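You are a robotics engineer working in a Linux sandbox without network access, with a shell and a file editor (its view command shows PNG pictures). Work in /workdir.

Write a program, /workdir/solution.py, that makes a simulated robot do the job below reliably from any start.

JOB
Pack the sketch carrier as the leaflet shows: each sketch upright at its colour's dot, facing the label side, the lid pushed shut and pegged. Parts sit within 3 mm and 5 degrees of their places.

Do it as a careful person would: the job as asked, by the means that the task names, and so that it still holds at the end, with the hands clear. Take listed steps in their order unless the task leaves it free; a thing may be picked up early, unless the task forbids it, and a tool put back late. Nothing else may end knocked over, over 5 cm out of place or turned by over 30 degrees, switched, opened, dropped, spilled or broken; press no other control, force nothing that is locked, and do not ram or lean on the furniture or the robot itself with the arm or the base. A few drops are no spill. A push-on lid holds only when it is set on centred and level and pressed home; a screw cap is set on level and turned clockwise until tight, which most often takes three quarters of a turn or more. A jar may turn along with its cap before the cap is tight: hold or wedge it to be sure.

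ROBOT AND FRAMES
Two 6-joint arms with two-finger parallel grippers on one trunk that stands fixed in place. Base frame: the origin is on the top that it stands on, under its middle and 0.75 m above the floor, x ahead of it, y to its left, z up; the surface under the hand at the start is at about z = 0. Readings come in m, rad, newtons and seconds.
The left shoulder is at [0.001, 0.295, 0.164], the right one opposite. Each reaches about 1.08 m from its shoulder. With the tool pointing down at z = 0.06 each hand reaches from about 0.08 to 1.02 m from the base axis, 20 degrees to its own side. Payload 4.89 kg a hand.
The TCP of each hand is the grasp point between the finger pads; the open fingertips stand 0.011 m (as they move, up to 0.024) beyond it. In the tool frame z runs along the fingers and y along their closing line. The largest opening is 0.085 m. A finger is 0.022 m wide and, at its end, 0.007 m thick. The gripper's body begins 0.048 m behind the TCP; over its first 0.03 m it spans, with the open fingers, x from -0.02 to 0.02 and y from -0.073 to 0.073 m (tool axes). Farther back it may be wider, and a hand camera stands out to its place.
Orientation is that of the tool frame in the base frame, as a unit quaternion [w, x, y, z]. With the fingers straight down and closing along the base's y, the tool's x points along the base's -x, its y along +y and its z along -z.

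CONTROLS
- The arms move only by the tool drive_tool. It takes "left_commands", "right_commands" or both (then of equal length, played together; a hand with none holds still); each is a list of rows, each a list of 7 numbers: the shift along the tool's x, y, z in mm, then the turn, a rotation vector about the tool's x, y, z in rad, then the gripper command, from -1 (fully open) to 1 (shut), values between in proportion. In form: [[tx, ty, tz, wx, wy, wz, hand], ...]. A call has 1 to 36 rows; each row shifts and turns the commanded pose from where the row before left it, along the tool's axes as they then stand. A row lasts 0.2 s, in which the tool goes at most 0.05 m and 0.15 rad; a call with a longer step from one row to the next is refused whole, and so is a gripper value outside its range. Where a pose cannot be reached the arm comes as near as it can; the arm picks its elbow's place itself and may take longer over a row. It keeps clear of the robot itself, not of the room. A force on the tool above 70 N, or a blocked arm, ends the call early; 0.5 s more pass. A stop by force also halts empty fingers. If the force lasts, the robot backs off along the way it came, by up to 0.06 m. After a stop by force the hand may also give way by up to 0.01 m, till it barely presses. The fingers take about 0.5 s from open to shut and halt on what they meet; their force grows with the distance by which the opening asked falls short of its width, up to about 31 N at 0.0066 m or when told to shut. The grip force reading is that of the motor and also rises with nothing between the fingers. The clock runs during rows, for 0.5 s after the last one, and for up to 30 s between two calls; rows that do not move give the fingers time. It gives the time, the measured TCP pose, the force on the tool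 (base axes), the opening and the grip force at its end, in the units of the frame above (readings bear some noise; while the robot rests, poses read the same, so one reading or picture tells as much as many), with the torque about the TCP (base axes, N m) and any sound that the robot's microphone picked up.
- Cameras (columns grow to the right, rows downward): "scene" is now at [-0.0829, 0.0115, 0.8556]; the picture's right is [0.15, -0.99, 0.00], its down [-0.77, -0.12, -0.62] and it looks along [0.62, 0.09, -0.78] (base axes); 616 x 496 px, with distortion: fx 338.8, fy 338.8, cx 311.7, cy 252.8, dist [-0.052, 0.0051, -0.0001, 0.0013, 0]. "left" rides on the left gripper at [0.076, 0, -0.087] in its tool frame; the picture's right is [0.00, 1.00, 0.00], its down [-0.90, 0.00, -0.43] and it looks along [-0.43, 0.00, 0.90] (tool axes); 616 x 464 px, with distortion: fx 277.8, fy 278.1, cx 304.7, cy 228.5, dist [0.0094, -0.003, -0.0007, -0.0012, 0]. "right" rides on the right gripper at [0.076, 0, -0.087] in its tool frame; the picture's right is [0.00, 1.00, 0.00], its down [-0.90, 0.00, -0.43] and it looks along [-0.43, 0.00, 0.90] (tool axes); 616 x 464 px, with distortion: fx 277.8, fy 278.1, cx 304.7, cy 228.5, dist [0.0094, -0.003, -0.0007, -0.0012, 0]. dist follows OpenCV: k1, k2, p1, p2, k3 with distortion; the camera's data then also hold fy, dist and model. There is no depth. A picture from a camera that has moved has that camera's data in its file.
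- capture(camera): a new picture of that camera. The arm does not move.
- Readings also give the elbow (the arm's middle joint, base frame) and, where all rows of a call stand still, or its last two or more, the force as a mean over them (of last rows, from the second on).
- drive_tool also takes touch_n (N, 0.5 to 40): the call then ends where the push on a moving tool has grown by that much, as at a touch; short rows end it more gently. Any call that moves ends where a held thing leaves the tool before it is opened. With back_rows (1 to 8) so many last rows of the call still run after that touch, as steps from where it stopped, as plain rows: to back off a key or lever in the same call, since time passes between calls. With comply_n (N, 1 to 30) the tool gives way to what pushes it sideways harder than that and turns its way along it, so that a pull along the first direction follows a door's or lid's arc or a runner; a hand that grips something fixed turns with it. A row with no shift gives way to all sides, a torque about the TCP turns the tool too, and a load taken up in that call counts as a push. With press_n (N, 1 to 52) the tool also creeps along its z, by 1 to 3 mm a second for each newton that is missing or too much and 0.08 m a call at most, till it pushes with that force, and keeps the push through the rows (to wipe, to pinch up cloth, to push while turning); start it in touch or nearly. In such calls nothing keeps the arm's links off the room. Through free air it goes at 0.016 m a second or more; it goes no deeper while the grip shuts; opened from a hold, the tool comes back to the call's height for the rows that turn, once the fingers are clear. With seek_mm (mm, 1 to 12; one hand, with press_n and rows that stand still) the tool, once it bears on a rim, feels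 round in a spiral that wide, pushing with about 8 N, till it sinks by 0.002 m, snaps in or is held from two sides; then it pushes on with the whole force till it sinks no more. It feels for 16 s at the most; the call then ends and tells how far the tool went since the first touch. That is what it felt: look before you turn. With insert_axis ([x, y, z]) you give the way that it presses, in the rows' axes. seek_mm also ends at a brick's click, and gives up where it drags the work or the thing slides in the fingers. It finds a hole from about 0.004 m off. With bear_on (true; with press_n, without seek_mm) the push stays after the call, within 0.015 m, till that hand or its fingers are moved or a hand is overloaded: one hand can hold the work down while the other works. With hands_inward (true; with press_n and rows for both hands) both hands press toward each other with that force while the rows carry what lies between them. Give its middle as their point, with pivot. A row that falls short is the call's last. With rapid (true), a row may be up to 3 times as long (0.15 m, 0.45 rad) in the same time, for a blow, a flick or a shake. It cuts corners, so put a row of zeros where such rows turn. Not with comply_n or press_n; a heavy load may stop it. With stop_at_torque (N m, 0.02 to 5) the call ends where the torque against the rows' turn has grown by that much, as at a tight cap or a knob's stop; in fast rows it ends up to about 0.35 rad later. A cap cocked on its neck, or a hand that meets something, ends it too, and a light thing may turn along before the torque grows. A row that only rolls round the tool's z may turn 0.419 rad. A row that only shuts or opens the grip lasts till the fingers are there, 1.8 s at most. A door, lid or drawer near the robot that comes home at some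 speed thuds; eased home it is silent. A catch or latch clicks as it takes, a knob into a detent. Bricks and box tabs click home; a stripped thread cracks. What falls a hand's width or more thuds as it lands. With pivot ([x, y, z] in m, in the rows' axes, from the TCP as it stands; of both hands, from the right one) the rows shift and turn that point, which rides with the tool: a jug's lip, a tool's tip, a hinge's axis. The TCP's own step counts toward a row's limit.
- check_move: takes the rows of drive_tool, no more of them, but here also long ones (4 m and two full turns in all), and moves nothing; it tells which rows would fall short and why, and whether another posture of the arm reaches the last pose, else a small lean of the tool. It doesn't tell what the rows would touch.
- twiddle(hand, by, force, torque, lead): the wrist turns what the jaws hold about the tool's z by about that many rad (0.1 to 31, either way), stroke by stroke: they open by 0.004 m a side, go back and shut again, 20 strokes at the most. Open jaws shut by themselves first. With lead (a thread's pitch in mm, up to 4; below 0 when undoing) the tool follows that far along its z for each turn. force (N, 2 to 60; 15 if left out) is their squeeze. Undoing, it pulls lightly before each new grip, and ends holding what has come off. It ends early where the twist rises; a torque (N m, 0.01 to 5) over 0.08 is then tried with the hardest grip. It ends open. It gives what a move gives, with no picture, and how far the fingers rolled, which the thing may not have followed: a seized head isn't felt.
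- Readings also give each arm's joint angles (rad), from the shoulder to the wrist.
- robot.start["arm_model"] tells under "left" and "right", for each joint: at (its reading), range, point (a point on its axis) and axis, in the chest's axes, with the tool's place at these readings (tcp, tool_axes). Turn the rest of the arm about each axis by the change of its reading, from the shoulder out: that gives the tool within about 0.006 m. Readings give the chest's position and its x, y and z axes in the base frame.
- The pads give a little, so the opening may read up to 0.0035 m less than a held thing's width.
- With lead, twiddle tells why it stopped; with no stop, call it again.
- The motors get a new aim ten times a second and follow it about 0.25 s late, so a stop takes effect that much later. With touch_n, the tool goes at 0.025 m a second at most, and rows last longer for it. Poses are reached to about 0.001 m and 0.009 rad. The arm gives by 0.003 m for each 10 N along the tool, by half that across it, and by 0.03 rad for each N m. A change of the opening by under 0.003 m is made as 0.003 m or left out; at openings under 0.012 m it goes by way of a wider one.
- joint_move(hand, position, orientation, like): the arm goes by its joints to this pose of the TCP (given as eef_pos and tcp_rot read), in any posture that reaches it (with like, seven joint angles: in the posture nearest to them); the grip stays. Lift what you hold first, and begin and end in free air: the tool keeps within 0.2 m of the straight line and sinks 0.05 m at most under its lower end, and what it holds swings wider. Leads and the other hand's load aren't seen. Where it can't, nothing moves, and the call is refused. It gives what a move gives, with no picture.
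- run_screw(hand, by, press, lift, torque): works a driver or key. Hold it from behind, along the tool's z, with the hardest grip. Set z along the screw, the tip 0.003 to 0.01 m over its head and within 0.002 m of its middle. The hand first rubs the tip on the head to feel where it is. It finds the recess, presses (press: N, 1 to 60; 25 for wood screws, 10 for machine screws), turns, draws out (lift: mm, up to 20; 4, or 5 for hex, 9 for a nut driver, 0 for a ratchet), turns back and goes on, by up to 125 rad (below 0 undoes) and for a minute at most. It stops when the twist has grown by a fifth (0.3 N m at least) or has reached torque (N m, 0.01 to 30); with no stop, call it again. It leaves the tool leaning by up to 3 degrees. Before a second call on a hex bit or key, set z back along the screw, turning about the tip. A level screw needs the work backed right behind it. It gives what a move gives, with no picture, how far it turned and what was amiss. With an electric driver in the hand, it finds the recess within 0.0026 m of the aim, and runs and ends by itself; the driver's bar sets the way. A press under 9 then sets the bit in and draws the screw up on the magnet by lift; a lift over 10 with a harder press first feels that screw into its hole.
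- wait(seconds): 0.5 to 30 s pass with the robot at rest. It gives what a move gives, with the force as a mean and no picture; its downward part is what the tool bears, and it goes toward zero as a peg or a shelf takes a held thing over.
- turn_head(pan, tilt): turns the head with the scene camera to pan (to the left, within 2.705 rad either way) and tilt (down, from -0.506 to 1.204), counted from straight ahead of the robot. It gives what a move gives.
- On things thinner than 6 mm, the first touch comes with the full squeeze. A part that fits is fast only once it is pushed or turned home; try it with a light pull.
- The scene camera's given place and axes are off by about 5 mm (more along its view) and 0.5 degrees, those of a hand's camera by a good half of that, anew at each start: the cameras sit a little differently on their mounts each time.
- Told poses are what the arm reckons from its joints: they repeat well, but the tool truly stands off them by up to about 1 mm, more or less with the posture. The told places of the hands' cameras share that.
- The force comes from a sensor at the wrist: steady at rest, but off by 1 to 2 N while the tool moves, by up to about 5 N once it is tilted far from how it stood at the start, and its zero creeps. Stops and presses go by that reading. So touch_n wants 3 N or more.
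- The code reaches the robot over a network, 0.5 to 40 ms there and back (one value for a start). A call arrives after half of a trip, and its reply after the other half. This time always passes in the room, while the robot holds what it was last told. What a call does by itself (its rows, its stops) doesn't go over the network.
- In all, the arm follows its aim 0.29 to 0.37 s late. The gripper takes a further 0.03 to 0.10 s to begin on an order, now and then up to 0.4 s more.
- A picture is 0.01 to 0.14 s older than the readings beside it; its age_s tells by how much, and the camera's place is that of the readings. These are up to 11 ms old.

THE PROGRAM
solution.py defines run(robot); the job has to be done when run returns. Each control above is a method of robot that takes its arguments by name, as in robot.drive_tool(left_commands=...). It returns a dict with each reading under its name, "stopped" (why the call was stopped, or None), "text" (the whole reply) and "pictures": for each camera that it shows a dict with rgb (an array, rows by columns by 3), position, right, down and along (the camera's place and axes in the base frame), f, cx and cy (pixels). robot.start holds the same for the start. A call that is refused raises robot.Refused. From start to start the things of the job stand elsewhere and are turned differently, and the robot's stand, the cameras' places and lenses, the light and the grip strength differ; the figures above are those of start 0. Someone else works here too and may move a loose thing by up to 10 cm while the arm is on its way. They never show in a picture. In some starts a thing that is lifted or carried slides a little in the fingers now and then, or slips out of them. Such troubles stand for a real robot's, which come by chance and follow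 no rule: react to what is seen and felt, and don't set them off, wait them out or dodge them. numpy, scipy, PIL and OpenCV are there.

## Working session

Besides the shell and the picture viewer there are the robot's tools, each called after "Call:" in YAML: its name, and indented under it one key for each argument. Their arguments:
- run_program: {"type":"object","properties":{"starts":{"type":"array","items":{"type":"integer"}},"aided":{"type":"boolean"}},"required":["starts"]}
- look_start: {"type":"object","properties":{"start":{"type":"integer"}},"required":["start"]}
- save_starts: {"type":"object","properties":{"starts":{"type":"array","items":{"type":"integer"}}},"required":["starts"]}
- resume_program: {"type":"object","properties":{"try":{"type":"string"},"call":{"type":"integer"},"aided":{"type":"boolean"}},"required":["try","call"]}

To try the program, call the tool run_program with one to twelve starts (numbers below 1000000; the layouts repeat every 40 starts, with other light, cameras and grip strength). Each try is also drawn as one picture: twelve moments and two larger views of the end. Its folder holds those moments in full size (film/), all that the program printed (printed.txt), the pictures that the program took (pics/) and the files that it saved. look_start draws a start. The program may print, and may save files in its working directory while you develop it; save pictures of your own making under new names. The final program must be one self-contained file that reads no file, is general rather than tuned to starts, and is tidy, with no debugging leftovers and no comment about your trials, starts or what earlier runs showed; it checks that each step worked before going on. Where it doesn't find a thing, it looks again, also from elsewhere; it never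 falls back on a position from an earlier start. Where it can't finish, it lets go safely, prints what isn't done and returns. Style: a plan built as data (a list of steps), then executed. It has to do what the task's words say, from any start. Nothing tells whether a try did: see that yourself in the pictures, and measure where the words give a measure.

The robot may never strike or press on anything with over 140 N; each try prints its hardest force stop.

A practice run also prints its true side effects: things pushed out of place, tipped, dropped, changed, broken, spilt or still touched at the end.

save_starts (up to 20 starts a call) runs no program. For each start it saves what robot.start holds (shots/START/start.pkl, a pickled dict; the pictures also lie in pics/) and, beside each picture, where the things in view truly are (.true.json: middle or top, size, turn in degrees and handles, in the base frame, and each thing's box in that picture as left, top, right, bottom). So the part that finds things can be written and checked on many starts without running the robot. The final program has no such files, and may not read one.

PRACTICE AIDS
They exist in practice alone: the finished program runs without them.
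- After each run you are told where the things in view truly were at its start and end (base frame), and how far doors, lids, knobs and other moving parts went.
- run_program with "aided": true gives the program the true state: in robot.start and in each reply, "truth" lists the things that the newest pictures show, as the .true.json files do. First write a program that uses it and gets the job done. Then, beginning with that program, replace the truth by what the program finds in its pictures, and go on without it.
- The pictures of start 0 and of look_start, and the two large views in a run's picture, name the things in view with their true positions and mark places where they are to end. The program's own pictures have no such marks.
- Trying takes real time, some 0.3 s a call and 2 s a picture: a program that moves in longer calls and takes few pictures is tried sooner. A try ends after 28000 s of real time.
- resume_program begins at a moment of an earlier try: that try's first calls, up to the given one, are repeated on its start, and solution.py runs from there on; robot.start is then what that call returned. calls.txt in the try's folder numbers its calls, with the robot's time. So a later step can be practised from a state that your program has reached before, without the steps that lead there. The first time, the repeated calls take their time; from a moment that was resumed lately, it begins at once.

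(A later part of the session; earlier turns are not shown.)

Call:
run_program:
  starts: [1,2,3,6,8,10,12,21]
  aided: true

```text
start 1: the program ran to its end; ended at 249 s after 171 calls; force stops 0; side effects: none; picture: runs/011_start1/film.png
truly, at the start (base frame, m): pink sea sketch middle [0.611, -0.17, 0.056], turned 90.0 degrees; yellow sea sketch middle [0.501, 0.405, 0.056], turned 90.0 degrees; blue sea sketch middle [0.501, -0.17, 0.056], turned 90.0 degrees; green sea sketch middle [0.611, 0.405, 0.056], turned 90.0 degrees; orange sea sketch middle [0.721, -0.17, 0.056], turned 90.0 degrees; purple sea sketch middle [0.721, 0.405, 0.056], turned 90.0 degrees; sliding lid middle [0.657, 0.242, 0.023], turned 12.0 degrees; locking peg middle [0.662, -0.047, 0.027], turned -44.0 degrees; sketch carrier middle [0.565, 0.056, 0.065], turned 90.0 degrees; sketch carrier leaflet middle [0.319, 0.184, 0.133], turned 91.0 degrees; sketch carrier work board middle [0.6, 0.1, 0.015], turned 90.0 degrees
truly, at the end (base frame, m): pink sea sketch middle [0.618, 0.044, 0.062], turned 90.0 degrees; yellow sea sketch middle [0.599, 0.045, 0.062], turned 90.0 degrees; blue sea sketch middle [0.502, -0.17, 0.055], turned 90.0 degrees; green sea sketch middle [0.558, 0.045, 0.062], turned 90.0 degrees; orange sea sketch middle [0.538, 0.045, 0.062], turned 90.0 degrees; purple sea sketch middle [0.519, 0.045, 0.062], turned 90.0 degrees; sliding lid middle [0.569, 0.165, 0.121], turned 90.0 degrees; locking peg middle [0.544, 0.158, 0.121], turned -38.0 degrees; sketch carrier leaflet middle [0.319, 0.184, 0.133], turned 91.0 degrees; sketch carrier middle [0.568, 0.05, 0.065], turned 90.0 degrees
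 F [-0.1, -1.6, -0.5] [0.2, -0.02, -0.09] gap 0.0159 42.0  t 239.6 
 r [575.2 115.5 164.4] e [ 0.4  0.2 -0.3] r [-0.   0.1 -0.2] F [-0.4, -1.3, 0.1] [0.16, -0.1, -0.06] gap 0.0159 41.9  t 240.7 
   TRUTH [('locking peg', [0.568, 0.116, 0.14], -43.0, 0), ('sketch carrier', [0.568, 0.05, 0.065], 90.0, 0)]
   PEGINHAND [-0.4  0.3 -0.7] 0 0.0159
peg r [575.2 115.5 134.4] e [ 0.3  0.1 19.5] r [-0.   0.1 -0.2] F [-0.3, -1.2, 1.4] [0.19, -0.04, -0.08] gap 0.0159 41.6 stopped in row 9 (right hand): TOUCH t 243.0 
   TRUTH [('locking peg', [0.568, 0.116, 0.13], -43.0, 0)]
 r [575.5 115.6 153.9] e [0. 0. 0.] r [0. 0. 0.] F [-0.3, -1.3, 0.3] [0.17, -0.06, -0.07] gap 0.0303 0.1  t 244.5 
 r [605.1 115.6 217.3] e [ 0.   0.3 -0.7] r [-0.1  0.1  0.4] F [-0.5, -1.2, -0.4] [0.16, -0.05, -0.07] gap 0.0303 0.0  t 245.8 
   TRUTH [('locking peg', [0.565, 0.143, 0.121], 143.0, 91)]
 r [ 565. -304.  300.] e [ 0.7 -0.5  0.2] r [0.  0.  0.2] F [-0.3, -0.1, -0.3] [0.01, -0.04, -0.01] gap 0.0303 0.0  t 249.1 
.........................................................................................................................................................................................................................................................................................................................................................................................................................................................................................................................................................................................................................................................................................................................................................................................................................................................................................................................................................................................................................................................................................................................................................................................................................................................................................................................................................................................................................................................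...................................................................................................

start 2: the program ran to its end; ended at 265 s after 183 calls; force stops 0; side effects: none; picture: runs/011_start2/film.png
truly, at the start (base frame, m): pink sea sketch middle [0.511, -0.22, 0.056], turned 90.0 degrees; yellow sea sketch middle [0.401, 0.355, 0.056], turned 90.0 degrees; blue sea sketch middle [0.401, -0.22, 0.056], turned 90.0 degrees; green sea sketch middle [0.511, 0.355, 0.056], turned 90.0 degrees; orange sea sketch middle [0.621, -0.22, 0.056], turned 90.0 degrees; purple sea sketch middle [0.621, 0.355, 0.056], turned 90.0 degrees; sliding lid middle [0.588, 0.186, 0.023], turned 90.0 degrees; locking peg middle [0.589, -0.125, 0.027], turned 112.0 degrees; sketch carrier middle [0.465, 0.006, 0.065], turned 90.0 degrees; sketch carrier work board middle [0.5, 0.05, 0.015], turned 90.0 degrees; sketch carrier leaflet middle [0.189, 0.066, 0.133], turned 84.0 degrees
truly, at the end (base frame, m): pink sea sketch middle [0.516, -0.004, 0.062], turned 90.0 degrees; yellow sea sketch middle [0.495, -0.004, 0.062], turned 90.0 degrees; blue sea sketch middle [0.476, -0.005, 0.062], turned 90.0 degrees; green sea sketch middle [0.456, -0.004, 0.062], turned 90.0 degrees; orange sea sketch middle [0.435, -0.005, 0.062], turned 90.0 degrees; purple sea sketch middle [0.416, -0.005, 0.062], turned 90.0 degrees; sliding lid middle [0.466, 0.004, 0.122], turned 90.0 degrees; locking peg middle [0.589, -0.125, 0.027], turned 112.0 degrees
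11.9] F [0.7, -0.2, -0.3] [0.04, 0.09, 0.0] gap 0.0 19.1  t 244.1 
 r [465.   66.5 166. ] e [ 102.5 -186.1  191.3] r [  0.5  -0.5 111.9] F [0.5, 0.0, -0.1] [0.0, 0.08, 0.0] gap 0.0 18.4  t 244.9 
   TRUTH [('locking peg', [0.589, -0.125, 0.027], 112.0, 0), ('sketch carrier', [0.465, 0.001, 0.065], 90.0, 0)]
   PEGINHAND [  21.5   -5.4 -305.3] 0 0.0
peg r [465.   66.5 136. ] e [  67.7 -238.5  161.9] r [  5.   -3.1 105.5] F [1.2, -0.3, -0.1] [0.03, 0.19, 0.0] gap 0.0 19.3  t 257.0 
   TRUTH [('locking peg', [0.589, -0.125, 0.027], 112.0, 0)]
 r [465.   66.5 136. ] e [  67.7 -238.5  161.8] r [  5.   -3.1 105.5] F [1.3, -0.1, 0.2] [0.02, 0.2, 0.0] gap 0.0299 0.0  t 258.6 
 r [465.   66.5 206. ] e [  69.8 -242.8  161.5] r [  4.9  -3.2 105. ] F [0.8, 0.2, 0.2] [-0.04, 0.12, 0.02] gap 0.0299 0.1  t 259.9 
   TRUTH [('locking peg', [0.589, -0.125, 0.027], 112.0, 0)]
 r [ 465. -354.  300.] e [345.   57.4  71.9] r [ 3.5 -1.9 72.9] F [1.0, 0.1, -0.5] [-0.02, 0.14, 0.01] gap 0.0299 0.1  t 264.6 
.........................................................................................................................................................................................................................................................................................................................................................................................................................................................................................................................................................................................................................................................................................................................................................................................................................................................................................................................................................................................................................................................................................................................................................................................................................................................................................................................................................................................................................................................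...................................................................................................

start 3: the program ran to its end; ended at 266 s after 181 calls; force stops 0; side effects: none; picture: runs/011_start3/film.png
truly, at the start (base frame, m): pink sea sketch middle [0.561, -0.22, 0.056], turned 90.0 degrees; yellow sea sketch middle [0.451, 0.355, 0.056], turned 90.0 degrees; blue sea sketch middle [0.451, -0.22, 0.056], turned 90.0 degrees; green sea sketch middle [0.561, 0.355, 0.056], turned 90.0 degrees; orange sea sketch middle [0.671, -0.22, 0.056], turned 90.0 degrees; purple sea sketch middle [0.671, 0.355, 0.056], turned 90.0 degrees; sliding lid middle [0.638, 0.186, 0.023], turned 90.0 degrees; locking peg middle [0.653, -0.124, 0.027], turned 125.0 degrees; sketch carrier middle [0.515, 0.006, 0.065], turned 90.0 degrees; sketch carrier work board middle [0.55, 0.05, 0.015], turned 90.0 degrees; sketch carrier leaflet middle [0.245, -0.01, 0.133], turned 94.0 degrees
truly, at the end (base frame, m): pink sea sketch middle [0.566, -0.006, 0.062], turned 90.0 degrees; yellow sea sketch middle [0.545, -0.006, 0.062], turned 90.0 degrees; blue sea sketch middle [0.525, -0.006, 0.062], turned 90.0 degrees; green sea sketch middle [0.505, -0.006, 0.062], turned 90.0 degrees; orange sea sketch middle [0.485, -0.006, 0.062], turned 90.0 degrees; purple sea sketch middle [0.465, -0.007, 0.062], turned 90.0 degrees; sliding lid middle [0.515, 0.003, 0.122], turned 90.0 degrees; locking peg middle [0.516, 0.065, 0.113], turned 125.0 degrees; sketch carrier middle [0.515, 0.0, 0.065], turned 90.0 degrees; sketch carrier work board middle [0.55, 0.05, 0.015], turned 90.0 degrees; sketch carrier leaflet middle [0.245, -0.01, 0.133], turned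 94.0 degrees
 -0.   0.2] F [0.2, -0.3, 0.3] [0.04, 0.0, 0.0] gap 0.0156 29.6  t 255.0 
 r [515.   65.5 166. ] e [ 0.5 -0.3 -0.6] r [ 0.1 -0.2 -0.3] F [0.3, -0.9, 0.4] [0.13, 0.02, 0.02] gap 0.0156 30.2  t 256.0 
   TRUTH [('locking peg', [0.516, 0.065, 0.14], 125.0, 0), ('sketch carrier', [0.515, 0.0, 0.065], 90.0, 0)]
   PEGINHAND [ 0.5 -0.2 -0.4] 0 0.0156
peg r [515.   65.5 136. ] e [0.3 0.  2.4] r [ 0.1 -0.2  0.1] F [-0.2, 0.2, 1.7] [-0.02, -0.01, 0.0] gap 0.0156 29.9 stopped in row 15 (right hand): TOUCH t 259.7 
   TRUTH [('locking peg', [0.516, 0.065, 0.113], 125.0, 0)]
 r [515.3  65.5 138.4] e [0. 0. 0.] r [-0.1  0.1  0.1] F [-0.1, 0.0, 1.3] [-0.01, -0.02, 0.0] gap 0.0295 0.0  t 261.2 
 r [515.3  65.5 208.4] e [0.  0.  0.5] r [0.  0.2 0.1] F [-0.3, 0.1, 0.7] [-0.03, -0.04, -0.01] gap 0.0295 0.0  t 262.5 
   TRUTH [('locking peg', [0.516, 0.065, 0.113], 125.0, 0)]
 r [ 515. -354.  300.] e [  0.1 187.1 -40.3] r [ -0.5  -0.4 -80.1] F [0.1, -0.1, 1.1] [0.01, 0.01, 0.0] gap 0.0295 0.1  t 266.1 
...........................................................................................................................................................................................................................................................................................................................................................................................................................................................................................................................................................................................................................................................................................................................................................................................................................................................................................................................................................................................................................................................................................................................................................................................................................................................................................................................................................................................................................................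.................................................................................................................

start 6: the program ran to its end; ended at 271 s after 181 calls; force stops 0; side effects: none; picture: runs/011_start6/film.png
truly, at the start (base frame, m): pink sea sketch middle [0.561, -0.22, 0.056], turned 90.0 degrees; yellow sea sketch middle [0.451, 0.355, 0.056], turned 90.0 degrees; blue sea sketch middle [0.451, -0.22, 0.056], turned 90.0 degrees; green sea sketch middle [0.561, 0.355, 0.056], turned 90.0 degrees; orange sea sketch middle [0.671, -0.22, 0.056], turned 90.0 degrees; purple sea sketch middle [0.671, 0.355, 0.056], turned 90.0 degrees; sliding lid middle [0.673, 0.2, 0.023], turned 2.0 degrees; locking peg middle [0.618, -0.034, 0.027], turned -103.0 degrees; sketch carrier middle [0.515, 0.006, 0.065], turned 90.0 degrees; sketch carrier work board middle [0.55, 0.05, 0.015], turned 90.0 degrees; sketch carrier leaflet middle [0.216, 0.048, 0.133], turned 85.0 degrees
truly, at the end (base frame, m): pink sea sketch middle [0.576, -0.007, 0.062], turned 90.0 degrees; yellow sea sketch middle [0.556, -0.007, 0.062], turned 90.0 degrees; blue sea sketch middle [0.536, -0.007, 0.062], turned 90.0 degrees; green sea sketch middle [0.516, -0.007, 0.062], turned 90.0 degrees; orange sea sketch middle [0.496, -0.007, 0.062], turned 90.0 degrees; purple sea sketch middle [0.476, -0.007, 0.062], turned 90.0 degrees; sliding lid middle [0.526, 0.002, 0.122], turned 90.0 degrees; locking peg middle [0.526, 0.064, 0.113], turned -102.0 degrees; sketch carrier middle [0.526, -0.002, 0.065], turned 90.0 degrees
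0.2] F [-1.3, -0.5, 0.1] [0.05, -0.24, -0.01] gap 0.0157 42.6  t 260.4 
 r [533.2  63.5 164.4] e [-0.1 -0.2  0.5] r [-0.  -0.  -0.2] F [-0.6, -0.3, 1.1] [0.01, -0.19, 0.0] gap 0.0157 43.1  t 261.5 
   TRUTH [('locking peg', [0.526, 0.063, 0.141], -102.0, 0), ('sketch carrier', [0.526, -0.002, 0.065], 90.0, 0)]
   PEGINHAND [ 0.1 -0.3 -0.5] 0 0.0157
peg r [533.2  63.5 134.4] e [0.8 0.5 5.6] r [-0.  -0.  -0.2] F [-1.2, -0.3, 2.0] [0.03, -0.27, 0.0] gap 0.0157 42.8 stopped in row 16 (right hand): TOUCH t 265.3 
   TRUTH [('locking peg', [0.526, 0.064, 0.116], -102.0, 0)]
 r [534.  64. 140.] e [0. 0. 0.] r [0. 0. 0.] F [-1.2, -0.7, 1.0] [0.05, -0.24, -0.01] gap 0.0305 0.0  t 266.8 
 r [563.6  64.  203.4] e [-0.1 -0.4 -0.4] r [ 0.  -0.   0.2] F [-1.0, -0.3, 0.7] [0.01, -0.22, -0.01] gap 0.0305 0.0  t 268.1 
   TRUTH [('locking peg', [0.526, 0.064, 0.113], -102.0, 0)]
 r [ 515. -354.  300.] e [ 0.7 -0.9 -1.6] r [ 0.3  0.  -0. ] F [-0.4, -0.8, 0.4] [0.1, -0.06, 0.0] gap 0.0305 0.1  t 271.4 
.........................................................................................................................................................................................................................................................................................................................................................................................................................................................................................................................................................................................................................................................................................................................................................................................................................................................................................................................................................................................................................................................................................................................................................................................................................................................................................................................................................................................................................................................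...................................................................................................

start 8: the program ran to its end; ended at 284 s after 183 calls; force stops 0; side effects: carrier leaflet is still touched; picture: runs/011_start8/film.png
truly, at the start (base frame, m): pink sea sketch middle [0.511, -0.32, 0.056], turned 90.0 degrees; yellow sea sketch middle [0.401, 0.255, 0.056], turned 90.0 degrees; blue sea sketch middle [0.401, -0.32, 0.056], turned 90.0 degrees; green sea sketch middle [0.511, 0.255, 0.056], turned 90.0 degrees; orange sea sketch middle [0.621, -0.32, 0.056], turned 90.0 degrees; purple sea sketch middle [0.621, 0.255, 0.056], turned 90.0 degrees; sliding lid middle [0.588, 0.086, 0.023], turned 90.0 degrees; locking peg middle [0.67, -0.159, 0.016], turned -56.0 degrees; sketch carrier leaflet middle [0.186, -0.064, 0.133], turned 88.0 degrees; sketch carrier middle [0.465, -0.094, 0.065], turned 90.0 degrees; sketch carrier work board middle [0.5, -0.05, 0.015], turned 90.0 degrees
truly, at the end (base frame, m): pink sea sketch middle [0.515, -0.104, 0.062], turned 90.0 degrees; yellow sea sketch middle [0.495, -0.104, 0.062], turned 90.0 degrees; blue sea sketch middle [0.475, -0.104, 0.062], turned 90.0 degrees; green sea sketch middle [0.455, -0.104, 0.062], turned 90.0 degrees; orange sea sketch middle [0.435, -0.104, 0.062], turned 90.0 degrees; purple sea sketch middle [0.415, -0.104, 0.062], turned 90.0 degrees; sliding lid middle [0.465, -0.095, 0.122], turned 90.0 degrees
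 0.5  -0.5 104.2] F [-0.2, -0.3, 0.3] [0.05, -0.01, 0.0] gap 0.0 25.7  t 256.4 
 r [465.  -33.5 166. ] e [ 135.4 -161.8  187.3] r [  0.8  -1.  103.5] F [0.6, 0.0, 0.2] [0.01, 0.1, 0.0] gap 0.0 25.8  t 257.2 
   TRUTH [('locking peg', [0.67, -0.159, 0.016], -56.0, 0), ('sketch carrier', [0.465, -0.099, 0.065], 90.0, 0)]
   PEGINHAND [  69.6   36.3 -312.3] 0 0.0
peg r [465.  -33.5 136. ] e [  67.9 -238.9  119.2] r [ 6.8 -4.4 92.7] F [0.4, 0.2, 0.1] [0.0, 0.07, 0.03] gap 0.0 25.1  t 276.0 
   TRUTH [('locking peg', [0.67, -0.159, 0.016], -56.0, 0)]
 r [465.  -33.5 136. ] e [  67.9 -238.9  119.2] r [ 6.8 -4.4 92.3] F [-0.2, 0.3, -0.3] [0.0, -0.03, 0.01] gap 0.03 0.0  t 278.1 
 r [465.  -33.5 206. ] e [  69.4 -246.   118.7] r [ 6.3 -4.2 91.8] F [-0.4, -0.1, -0.2] [0.02, -0.08, 0.0] gap 0.03 0.1  t 279.4 
   TRUTH [('locking peg', [0.67, -0.159, 0.016], -56.0, 0)]
 r [ 465. -454.  300.] e [323.1  12.1  45.3] r [ 4.6 -2.9 64.3] F [-0.3, -0.7, 0.4] [0.11, -0.06, -0.01] gap 0.03 0.1  t 284.3 
.........................................................................................................................................................................................................................................................................................................................................................................................................................................................................................................................................................................................................................................................................................................................................................................................................................................................................................................................................................................................................................................................................................................................................................................................................................................................................................................................................................................................................................................................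...................................................................................................

start 10: the program ran to its end; ended at 257 s after 172 calls; force stops 0; side effects: none; picture: runs/011_start10/film.png
truly, at the start (base frame, m): pink sea sketch middle [0.611, -0.22, 0.056], turned 90.0 degrees; yellow sea sketch middle [0.501, 0.355, 0.056], turned 90.0 degrees; blue sea sketch middle [0.501, -0.22, 0.056], turned 90.0 degrees; green sea sketch middle [0.611, 0.355, 0.056], turned 90.0 degrees; orange sea sketch middle [0.721, -0.22, 0.056], turned 90.0 degrees; purple sea sketch middle [0.721, 0.355, 0.056], turned 90.0 degrees; sliding lid middle [0.733, 0.111, 0.023], turned -90.0 degrees; locking peg middle [0.705, -0.026, 0.027], turned -162.0 degrees; sketch carrier middle [0.565, 0.006, 0.065], turned 90.0 degrees; sketch carrier work board middle [0.6, 0.05, 0.015], turned 90.0 degrees; sketch carrier leaflet middle [0.289, 0.025, 0.133], turned 92.0 degrees
truly, at the end (base frame, m): pink sea sketch middle [0.605, -0.111, 0.062], turned 90.0 degrees; yellow sea sketch middle [0.431, 0.357, 0.011], turned 94.0 degrees; blue sea sketch middle [0.612, 0.116, 0.012], turned 0.0 degrees; green sea sketch middle [0.463, 0.159, 0.012], turned -75.0 degrees; orange sea sketch middle [0.525, -0.11, 0.062], turned 90.0 degrees; purple sea sketch middle [0.504, -0.109, 0.062], turned 90.0 degrees; sliding lid middle [0.556, 0.019, 0.119], turned 90.0 degrees; locking peg middle [0.548, 0.017, 0.119], turned -64.0 degrees; sketch carrier middle [0.555, -0.104, 0.065], turned 90.0 degrees
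  -0.2 -0.1] F [1.1, 0.5, -0.3] [-0.07, 0.11, 0.08] gap 0.016 25.7  t 247.5 
 r [562.2 -38.5 164.4] e [ 0.   0.6 -0. ] r [-0.1 -0.  -0.1] F [0.8, -0.5, -0.4] [0.02, 0.07, 0.03] gap 0.016 25.9  t 248.6 
   TRUTH [('locking peg', [0.555, -0.037, 0.141], -163.0, 0), ('sketch carrier', [0.555, -0.104, 0.065], 90.0, 0)]
   PEGINHAND [-0.   0.9  0. ] 0 0.016
peg r [562.2 -38.5 134.4] e [-0.6  0.4 19.2] r [-0.1 -0.  -0.1] F [1.4, -0.8, 0.7] [0.08, 0.11, 0.0] gap 0.016 26.3 stopped in row 9 (right hand): TOUCH t 251.0 
   TRUTH [('locking peg', [0.554, -0.037, 0.13], -163.0, 0)]
 r [561.6 -38.1 153.6] e [0. 0. 0.] r [0. 0. 0.] F [1.2, -0.6, -0.1] [0.06, 0.12, 0.01] gap 0.0304 0.0  t 252.5 
 r [591.2 -38.1 217. ] e [-0.2 -0.5 -0.6] r [-0.1 -0.  -0.1] F [0.9, -1.1, -0.5] [0.11, 0.1, -0.03] gap 0.0304 0.1  t 253.8 
   TRUTH [('locking peg', [0.548, 0.016, 0.12], -64.0, 91)]
 r [ 565. -354.  300.] e [ 0.6 -0.2 -1. ] r [ 0.2 -0.1 -0.2] F [0.1, 0.4, 0.7] [-0.06, 0.0, 0.01] gap 0.0304 0.0  t 257.2 
.........................................................................................................................................................................................................................................................................................................................................................................................................................................................................................................................................................................................................................................................................................................................................................................................................................................................................................................................................................................................................................................................................................................................................................................................................................................................................................................................................................................................................................................................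...................................................................................................

start 12: the program ran to its end; ended at 292 s after 184 calls; force stops 0; side effects: none; picture: runs/011_start12/film.png
truly, at the start (base frame, m): pink sea sketch middle [0.561, -0.22, 0.056], turned 90.0 degrees; yellow sea sketch middle [0.451, 0.355, 0.056], turned 90.0 degrees; blue sea sketch middle [0.451, -0.22, 0.056], turned 90.0 degrees; green sea sketch middle [0.561, 0.355, 0.056], turned 90.0 degrees; orange sea sketch middle [0.671, -0.22, 0.056], turned 90.0 degrees; purple sea sketch middle [0.671, 0.355, 0.056], turned 90.0 degrees; sliding lid middle [0.604, 0.195, 0.023], turned 176.0 degrees; locking peg middle [0.687, -0.084, 0.027], turned 171.0 degrees; sketch carrier middle [0.515, 0.006, 0.065], turned 90.0 degrees; sketch carrier work board middle [0.55, 0.05, 0.015], turned 90.0 degrees; sketch carrier leaflet middle [0.226, 0.073, 0.133], turned 82.0 degrees
truly, at the end (base frame, m): pink sea sketch middle [0.565, -0.006, 0.062], turned 90.0 degrees; yellow sea sketch middle [0.545, -0.006, 0.062], turned 90.0 degrees; blue sea sketch middle [0.525, -0.007, 0.062], turned 90.0 degrees; green sea sketch middle [0.504, -0.006, 0.062], turned 90.0 degrees; orange sea sketch middle [0.485, -0.006, 0.062], turned 90.0 degrees; purple sea sketch middle [0.465, -0.006, 0.062], turned 90.0 degrees; sliding lid middle [0.515, 0.002, 0.122], turned 90.0 degrees
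0.4, 0.7, 0.1] [-0.12, 0.08, -0.02] gap 0.0 22.0  t 264.0 
 r [515.   64.5 166. ] e [ 120.1 -171.7  190.3] r [  1.   -0.6 111. ] F [0.5, 0.1, 0.0] [-0.04, 0.07, -0.02] gap 0.0 21.9  t 264.9 
   TRUTH [('locking peg', [0.687, -0.084, 0.027], 171.0, 0), ('sketch carrier', [0.515, -0.001, 0.065], 90.0, 0)]
   PEGINHAND [  51.9   23.2 -304.3] 0 0.0
peg r [515.   64.5 136. ] e [  62.2 -252.1  125.9] r [  8.   -4.3 101.7] F [0.1, -0.2, -0.2] [0.01, 0.03, -0.02] gap 0.0 21.5  t 283.6 
   TRUTH [('locking peg', [0.687, -0.084, 0.027], 171.0, 0)]
 r [515.   64.5 136. ] e [  62.2 -252.   125.9] r [  8.   -4.3 101.7] F [0.0, 0.0, -0.1] [-0.03, 0.02, -0.02] gap 0.03 0.1  t 285.3 
 r [515.   64.5 206. ] e [  65.2 -259.6  125.9] r [  7.7  -4.2 101.2] F [-0.1, -0.4, 0.1] [0.02, -0.01, -0.01] gap 0.03 0.0  t 286.6 
   TRUTH [('locking peg', [0.687, -0.084, 0.027], 171.0, 0)]
 r [ 515. -354.  300.] e [327.2  31.5  47.3] r [ 5.2 -2.8 70.5] F [0.1, -0.2, 0.0] [-0.01, 0.03, -0.04] gap 0.03 0.1  t 291.6 
.........................................................................................................................................................................................................................................................................................................................................................................................................................................................................................................................................................................................................................................................................................................................................................................................................................................................................................................................................................................................................................................................................................................................................................................................................................................................................................................................................................................................................................................................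...................................................................................................

start 21: the program ran to its end; ended at 282 s after 181 calls; force stops 0; side effects: none; picture: runs/011_start21/film.png
truly, at the start (base frame, m): pink sea sketch middle [0.511, -0.27, 0.056], turned 90.0 degrees; yellow sea sketch middle [0.401, 0.305, 0.056], turned 90.0 degrees; blue sea sketch middle [0.401, -0.27, 0.056], turned 90.0 degrees; green sea sketch middle [0.511, 0.305, 0.056], turned 90.0 degrees; orange sea sketch middle [0.621, -0.27, 0.056], turned 90.0 degrees; purple sea sketch middle [0.621, 0.305, 0.056], turned 90.0 degrees; sliding lid middle [0.588, 0.136, 0.023], turned 90.0 degrees; locking peg middle [0.541, -0.182, 0.027], turned -162.0 degrees; sketch carrier middle [0.465, -0.044, 0.065], turned 90.0 degrees; sketch carrier work board middle [0.5, 0.0, 0.015], turned 90.0 degrees; sketch carrier leaflet middle [0.195, 0.099, 0.133], turned 91.0 degrees
truly, at the end (base frame, m): pink sea sketch middle [0.515, -0.056, 0.062], turned 90.0 degrees; yellow sea sketch middle [0.495, -0.055, 0.062], turned 90.0 degrees; blue sea sketch middle [0.476, -0.056, 0.062], turned 90.0 degrees; green sea sketch middle [0.455, -0.055, 0.062], turned 90.0 degrees; orange sea sketch middle [0.435, -0.056, 0.062], turned 90.0 degrees; purple sea sketch middle [0.415, -0.055, 0.062], turned 90.0 degrees; sliding lid middle [0.465, -0.047, 0.122], turned 90.0 degrees; locking peg middle [0.465, 0.016, 0.113], turned -162.0 degrees; sketch carrier middle [0.465, -0.05, 0.065], turned 90.0 degrees; sketch carrier work board middle [0.5, 0.0, 0.015], turned 90.0 degrees; sketch carrier leaflet middle [0.198, 0.099, 0.133], turned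 90.0 degrees
, -0.3, -0.8] [0.04, -0.06, 0.01] gap 0.0161 28.4  t 270.7 
 r [465.   15.5 166. ] e [0.3 0.2 0. ] r [-0.2  0.   0.1] F [0.3, -0.3, 0.0] [0.04, 0.04, 0.03] gap 0.0161 28.4  t 271.8 
   TRUTH [('locking peg', [0.466, 0.017, 0.141], -162.0, 0), ('sketch carrier', [0.465, -0.05, 0.065], 90.0, 0)]
   PEGINHAND [ 0.7  1.3 -0. ] 0 0.0161
peg r [465.   15.5 136. ] e [ 0.1 -0.3  2. ] r [-0.2  0.   0.1] F [0.0, -0.1, 0.2] [0.03, -0.03, 0.02] gap 0.0161 28.4 stopped in row 16 (right hand): TOUCH t 275.9 
   TRUTH [('locking peg', [0.465, 0.016, 0.113], -162.0, 0)]
 r [465.1  15.2 138. ] e [ 0.   0.  -0.1] r [0. 0. 0.] F [-0.7, -0.3, -0.4] [0.02, -0.1, 0.02] gap 0.0304 0.1  t 277.4 
 r [465.1  15.2 208. ] e [ 0.2  0.2 -0.2] r [-0.2  0.   0.1] F [0.3, -0.3, -1.4] [0.02, 0.05, 0.0] gap 0.0304 0.0  t 278.8 
   TRUTH [('locking peg', [0.465, 0.016, 0.113], -162.0, 0)]
 r [ 465. -404.  300.] e [ -0.3 196.  -43.3] r [ -0.2   0.2 -84.3] F [-0.6, -0.3, -0.3] [0.04, -0.08, 0.01] gap 0.0304 0.1  t 282.3 
...........................................................................................................................................................................................................................................................................................................................................................................................................................................................................................................................................................................................................................................................................................................................................................................................................................................................................................................................................................................................................................................................................................................................................................................................................................................................................................................................................................................................................................................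.................................................................................................................
```

```bash
cd /workdir; for s in 1 2 3 6 8 10 12 21; do echo "== $s"; grep -E "INHAND|LOST" runs/011_start$s/printed.txt | tr '\n' ';' | tr -s ' ' | cut -c1-400; echo; grep -E "heard|left the|slid|leaves" runs/011_start$s/printed.txt | grep -v "^slide" | cut -c1-260 | head -5; done
```

```text
== 1
 INHAND [-0.1 -0.9 0.2] 0; INHAND [-0.2 -0.1 -0.2] 0;LOST blue; INHAND [-0.2 -0.5 -4.6] 1; INHAND [ 0.4 0.4 -0.4] 0; INHAND [ 0.3 -0.6 -3.3] 0; LIDINHAND [-0.4 -0.2 -8.5] 90.0 0 0.018; PEGINHAND [-0.4 0.3 -0.7] 0 0.0159;

lift r [ 501.5 -170.   240. ] e [ -0.5   0.1 -45. ] r [ 0.   0.  -0.2] F [-0.8, -0.3, -0.5] [0.05, -0.12, -0.02] gap 0.0 33.7 stopped in row 5 (right hand): the held thing left the tool; the commanded pose is now the measured one t 106.5 
   TRUTH [('sliding lid', [0.657, 0.242, 0.023], 12.0, 0)]
   TRUTH [('sliding lid', [0.568, 0.194, 0.128], 90.0, 0), ('sketch carrier', [0.568, 0.056, 0.065], 90.0, 0)]
   TRUTH [('sliding lid', [0.569, 0.165, 0.12], 90.0, 2), ('sketch carrier', [0.568, 0.05, 0.065], 90.0, 0)]
   TRUTH [('sliding lid', [0.569, 0.165, 0.121], 90.0, 1), ('sketch carrier', [0.568, 0.05, 0.065], 90.0, 0)]
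== 2
 INHAND [-0.4 0.2 -1. ] 0; INHAND [-1.1 0.2 -0.9] 0; INHAND [0.1 0.1 0.4] 1; INHAND [-0.3 0.2 -0.2] 0; INHAND [ 0.1 0.7 -0.2] 0; INHAND [-0.6 1. -0.9] 0; LIDINHAND [0. 0.8 0.7] 90.0 0 0.0179; PEGINHAND [ 21.5 -5.4 -305.3] 0 0.0;

   TRUTH [('sliding lid', [0.588, 0.186, 0.023], 90.0, 0)]
   TRUTH [('sliding lid', [0.465, 0.144, 0.138], 90.0, 0), ('sketch carrier', [0.465, 0.005, 0.065], 90.0, 0)]
   TRUTH [('sliding lid', [0.466, 0.003, 0.123], 90.0, 1), ('sketch carrier', [0.465, 0.0, 0.066], 90.0, 0)]
   TRUTH [('sliding lid', [0.466, 0.004, 0.122], 90.0, 0), ('sketch carrier', [0.465, 0.001, 0.065], 90.0, 0)]
== 3
 INHAND [ 0.1 0.5 -0.4] 0; INHAND [ 1. -0.3 -0.7] 1; INHAND [ 0.2 0.3 -0.5] 0; INHAND [ 0.3 -0.6 -0.8] 0; INHAND [-0.6 -0.5 -0.4] 0; INHAND [ 0.4 -0.5 0.5] 0; LIDINHAND [-0.8 -0. -0.8] 90.0 0 0.018; PEGINHAND [ 0.5 -0.2 -0.4] 0 0.0156;

   TRUTH [('sliding lid', [0.638, 0.186, 0.023], 90.0, 0)]
   TRUTH [('sliding lid', [0.514, 0.142, 0.136], 90.0, 0), ('sketch carrier', [0.515, 0.004, 0.065], 90.0, 0)]
   TRUTH [('sliding lid', [0.515, 0.001, 0.123], 90.0, 0), ('sketch carrier', [0.515, -0.001, 0.065], 90.0, 0)]
   TRUTH [('sliding lid', [0.515, 0.003, 0.122], 90.0, 0), ('sketch carrier', [0.515, 0.0, 0.065], 90.0, 0)]
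== 6
 INHAND [ 0.3 0.7 -0. ] 0; INHAND [-0.6 0. -0.2] 0; INHAND [-0.2 -0.4 -1. ] 0; INHAND [-0.1 0.2 -0.1] 0; INHAND [ 0. 0.6 -0.6] 0; INHAND [-0.4 0. 0. ] 0; LIDINHAND [-0.9 0. -0.9] 90.0 0 0.0181; PEGINHAND [ 0.1 -0.3 -0.5] 0 0.0157;

   TRUTH [('sliding lid', [0.673, 0.2, 0.023], 2.0, 0)]
   TRUTH [('sliding lid', [0.525, 0.14, 0.137], 90.0, 0), ('sketch carrier', [0.526, 0.002, 0.065], 91.0, 0)]
   TRUTH [('sliding lid', [0.526, 0.0, 0.123], 90.0, 1), ('sketch carrier', [0.526, -0.003, 0.066], 90.0, 0)]
   TRUTH [('sliding lid', [0.526, 0.002, 0.122], 90.0, 0), ('sketch carrier', [0.526, -0.002, 0.065], 90.0, 0)]
== 8
 INHAND [-0.5 0.2 -1. ] 0; INHAND [ 0. 0.3 -1.3] 0; INHAND [-0.5 -0.4 -0.7] 0; INHAND [ 0. 0.2 -0.3] 0; INHAND [-0.1 0.3 -0.3] 0; INHAND [-0.6 -0.1 -1. ] 0; LIDINHAND [ 0.1 -0.1 -0.3] 90.0 0 0.018; PEGINHAND [ 69.6 36.3 -312.3] 0 0.0;

   TRUTH [('sliding lid', [0.588, 0.086, 0.023], 90.0, 0)]
   TRUTH [('sliding lid', [0.465, 0.044, 0.136], 90.0, 0), ('sketch carrier', [0.465, -0.095, 0.065], 90.0, 0)]
   TRUTH [('sliding lid', [0.465, -0.097, 0.122], 90.0, 0), ('sketch carrier', [0.465, -0.1, 0.065], 90.0, 0)]
   TRUTH [('sliding lid', [0.465, -0.095, 0.122], 90.0, 0), ('sketch carrier', [0.465, -0.099, 0.065], 90.0, 0)]
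== 10
 INHAND [-0.1 -0.1 -0.9] 0;LOST yellow; INHAND [-0.3 -0.2 -1. ] 0; INHAND [1.3 7.3 0.6] 12; INHAND [ 0.3 0.3 -0.5] 0; INHAND [ 1.3 -1.5 -0.6] 0; LIDINHAND [ 2.2 0.9 -7. ] 90.0 0 0.0179; PEGINHAND [-0. 0.9 0. ] 0 0.016;

lift l [501.5 355.  240. ] e [  0.3  -0.3 -23.4] r [-0.2 -0.1 -0. ] F [0.0, -0.2, -0.2] [0.02, 0.01, -0.02] gap 0.0 18.6 stopped in row 6 (left hand): the held thing left the tool; the commanded pose is now the measured one t 79.3 
open l [ 541.8 -115.3  227.6] e [1.  0.1 0.6] r [0.1 0.1 0. ] F [-0.7, 2.1, 2.6] [0.07, 0.04, -0.02] gap 0.0051 0.4  t 134.1 {'heard': 'thud'}
 l [565. 426. 300.] e [ -10.9 -223.1  -44.5] r [-0.3  0.3  0.2] F [-0.3, -0.7, 0.4] [0.1, -0.04, 0.0] gap 0.008 0.0 stopped in row 9 (left hand): the held thing left the tool; the commanded pose is now the measured one t 140.0 
   TRUTH [('sliding lid', [0.733, 0.11, 0.023], -90.0, 0)]
   TRUTH [('sliding lid', [0.556, 0.035, 0.13], 90.0, 0), ('sketch carrier', [0.554, -0.104, 0.065], 90.0, 0)]
== 12
 INHAND [-0.2 0.9 -0.3] 0; INHAND [ 0. -0.1 0.3] 0; INHAND [-0.2 0.6 -0.5] 0; INHAND [ 0.2 -0.4 0.1] 0; INHAND [ 0.1 -0.3 -0.9] 0; INHAND [ 0.1 -0.5 0.1] 0; LIDINHAND [-1.1 0.5 0.1] 91.0 0 0.018; PEGINHAND [ 51.9 23.2 -304.3] 0 0.0;

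   TRUTH [('sliding lid', [0.604, 0.195, 0.023], 176.0, 0)]
   TRUTH [('sliding lid', [0.514, 0.142, 0.137], 91.0, 0), ('sketch carrier', [0.515, 0.003, 0.065], 90.0, 0)]
   TRUTH [('sliding lid', [0.515, 0.001, 0.122], 90.0, 0), ('sketch carrier', [0.515, -0.002, 0.065], 90.0, 0)]
   TRUTH [('sliding lid', [0.515, 0.002, 0.122], 90.0, 0), ('sketch carrier', [0.515, -0.001, 0.065], 90.0, 0)]
== 21
 INHAND [-0.3 -0.7 -0.1] 0; INHAND [ 0. -0.2 -1. ] 0; INHAND [ 0.7 -0.5 -0.4] 0; INHAND [ 0. -0.2 -0.4] 0; INHAND [ 0.2 1.2 -7.5] 0; INHAND [-0.4 0.2 -0.3] 0; LIDINHAND [ 0.1 0.9 -3.3] 90.0 0 0.018; PEGINHAND [ 0.7 1.3 -0. ] 0 0.0161;

   TRUTH [('sliding lid', [0.588, 0.136, 0.023], 90.0, 0)]
   TRUTH [('sliding lid', [0.465, 0.094, 0.134], 90.0, 0), ('sketch carrier', [0.465, -0.045, 0.065], 90.0, 0)]
   TRUTH [('sliding lid', [0.465, -0.047, 0.122], 90.0, 0), ('sketch carrier', [0.465, -0.05, 0.065], 90.0, 0)]
   TRUTH [('sliding lid', [0.465, -0.047, 0.122], 90.0, 0), ('sketch carrier', [0.465, -0.05, 0.065], 90.0, 0)]
```

```bash
cd /workdir; grep -A12 -E "^blue" runs/011_start1/printed.txt | cut -c1-230; echo; grep -A9 -E "^yellow" runs/011_start10/printed.txt | cut -c1-230; echo;  grep -A9 -E "^blue" runs/011_start10/printed.txt | cut -c1-230
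```

```text
blue r [ 531.5 -170.   190. ] e [-0.6  0.2 -0.2] r [-0.1  0.1 -0.2] F [-0.2, -0.7, -0.3] [0.11, -0.04, -0.01] gap 0.0399 0.2  t 101.0 
   TRUTH [('blue sea sketch', [0.501, -0.17, 0.056], 90.0, 2)]
 r [ 501.5 -170.   150. ] e [-0.1  0.1  0.1] r [ 0.   0.  -0.2] F [0.2, -0.4, -0.1] [0.06, 0.02, 0.02] gap 0.0399 0.1  t 102.1 
 r [ 501.5 -170.   109. ] e [-0.5  0.1 -0.2] r [-0.1  0.1 -0.2] F [-0.1, -0.4, 0.3] [0.06, -0.02, 0.01] gap 0.0399 0.1  t 103.4 
grip r [ 501.2 -170.   108.9] e [-0.3  0.   0. ] r [-0.1  0.2 -0.1] F [-0.7, -0.4, 0.8] [0.07, 0.07, 0.04] gap 0.0027 36.7  t 105.1 
lift r [ 501.5 -170.   240. ] e [ -0.5   0.1 -45. ] r [ 0.   0.  -0.2] F [-0.8, -0.3, -0.5] [0.05, -0.12, -0.02] gap 0.0 33.7 stopped in row 5 (right hand): the held thing left the tool; the commanded pose is now the measured one 
 r [576.   52.5 235. ] e [-0.3  0.3  0.1] r [-0.1  0.1 -0.2] F [-0.2, -0.9, -0.4] [0.16, -0.05, 0.0] gap 0.0 33.8  t 108.5 
   TRUTH [('blue sea sketch', [0.502, -0.17, 0.056], 90.0, 3), ('sketch carrier', [0.566, 0.056, 0.065], 90.0, 0)]
LOST blue
 r [ 565. -304.  300.] e [-0.1 -0.5  0.8] r [ 0.2  0.  -0.2] F [-0.3, 0.2, -0.3] [-0.03, -0.04, -0.02] gap 0.0 33.4  t 111.2 
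   TRUTH [('blue sea sketch', [0.502, -0.17, 0.056], 90.0, 3)]
green l [641.5 405.  190. ] e [ 0.5 -0.8  0.4] r [-0.1 -0.1 -0.3] F [-0.3, 0.0, 0.8] [0.0, -0.03, 0.02] gap 0.0399 0.1  t 113.0 
   TRUTH [('green sea sketch', [0.611, 0.405, 0.056], 90.0, 2)]

yellow l [531.5 355.  190. ] e [-0.2 -0.6 -0.3] r [-0.2 -0.  -0. ] F [-0.4, 0.3, 0.2] [-0.03, -0.05, 0.0] gap 0.0403 0.0  t 73.6 
   TRUTH [('yellow sea sketch', [0.501, 0.355, 0.056], 90.0, 2)]
 l [501.5 355.  150. ] e [-0.1 -0.1  0.1] r [-0.2 -0.2 -0. ] F [-0.1, 0.0, 0.2] [0.01, -0.02, 0.0] gap 0.0403 0.0  t 74.7 
 l [501.5 355.  109. ] e [0.1 0.  0.1] r [-0.2 -0.  -0. ] F [0.1, -0.2, 0.3] [0.03, 0.02, 0.01] gap 0.0403 0.1  t 76.0 
grip l [501.6 355.  109. ] e [-0.2  0.  -0.1] r [-0.2  0.2 -0. ] F [-1.5, 0.0, 0.6] [-0.01, 0.17, 0.05] gap 0.0032 20.9  t 77.7 
lift l [501.5 355.  240. ] e [  0.3  -0.3 -23.4] r [-0.2 -0.1 -0. ] F [0.0, -0.2, -0.2] [0.02, 0.01, -0.02] gap 0.0 18.6 stopped in row 6 (left hand): the held thing left the tool; the commanded pose is now the measured one t 79.3
 l [595.    2.5 235. ] e [ 0.   0.2 -0.8] r [-0.   0.2 -0. ] F [-0.4, 0.2, 0.3] [-0.04, -0.06, 0.0] gap 0.0 18.5  t 82.2 
   TRUTH [('yellow sea sketch', [0.432, 0.357, 0.011], 94.0, 102), ('sketch carrier', [0.565, 0.006, 0.065], 90.0, 0)]
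LOST yellow
 l [565. 426. 300.] e [-0.2  0.8  0. ] r [-0.4 -0.1 -0. ] F [0.5, -0.4, -0.2] [0.06, 0.08, -0.01] gap 0.0 18.6  t 85.1 

blue r [ 531.5 -220.   190. ] e [-1.3  1.   0.7] r [-0.1  0.2  0.2] F [0.0, -0.5, 1.0] [0.06, 0.0, 0.01] gap 0.04 0.1  t 87.0 
   TRUTH [('blue sea sketch', [0.501, -0.22, 0.056], 90.0, 2)]
 r [ 501.5 -220.   150. ] e [-0.7 -0.2  0.4] r [-0.1  0.2  0.2] F [-0.2, -0.6, 0.5] [0.1, -0.03, 0.02] gap 0.04 0.0  t 88.2 
 r [ 501.5 -220.   109. ] e [-0.5  0.3  0. ] r [-0.1  0.4  0.1] F [0.2, -0.7, 1.8] [0.08, 0.03, 0.02] gap 0.04 0.2  t 89.5 
grip r [ 501.2 -219.8  109. ] e [-0.2  0.1  0.1] r [-0.1  0.3 -0. ] F [-0.1, -0.4, 1.6] [0.03, 0.0, 0.01] gap 0.0029 21.4  t 91.0 
lift r [ 501.5 -220.   240. ] e [-0.4  0.5 -0.6] r [-0.   0.2  0.2] F [-0.3, -0.2, 0.8] [0.02, -0.05, 0.0] gap 0.0029 20.9  t 92.8 
 r [575.    2.5 235. ] e [ 0.3 -0.3  0. ] r [-0.   0.2  0.2] F [-0.1, -0.2, 0.8] [0.03, -0.03, 0.0] gap 0.0029 20.8  t 94.9 
   TRUTH [('blue sea sketch', [0.575, 0.002, 0.181], 90.0, 0), ('sketch carrier', [0.565, 0.006, 0.065], 90.0, 0)]
   INHAND [-0.3 -0.2 -1. ] 0
low r [575.    2.5 213.5] e [ 0.4 -0.3 -0.1] r [-0.   0.2  0.2] F [-0.7, -0.6, 0.9] [0.07, -0.11, 0.01] gap 0.0029 21.3  t 96.5 
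```

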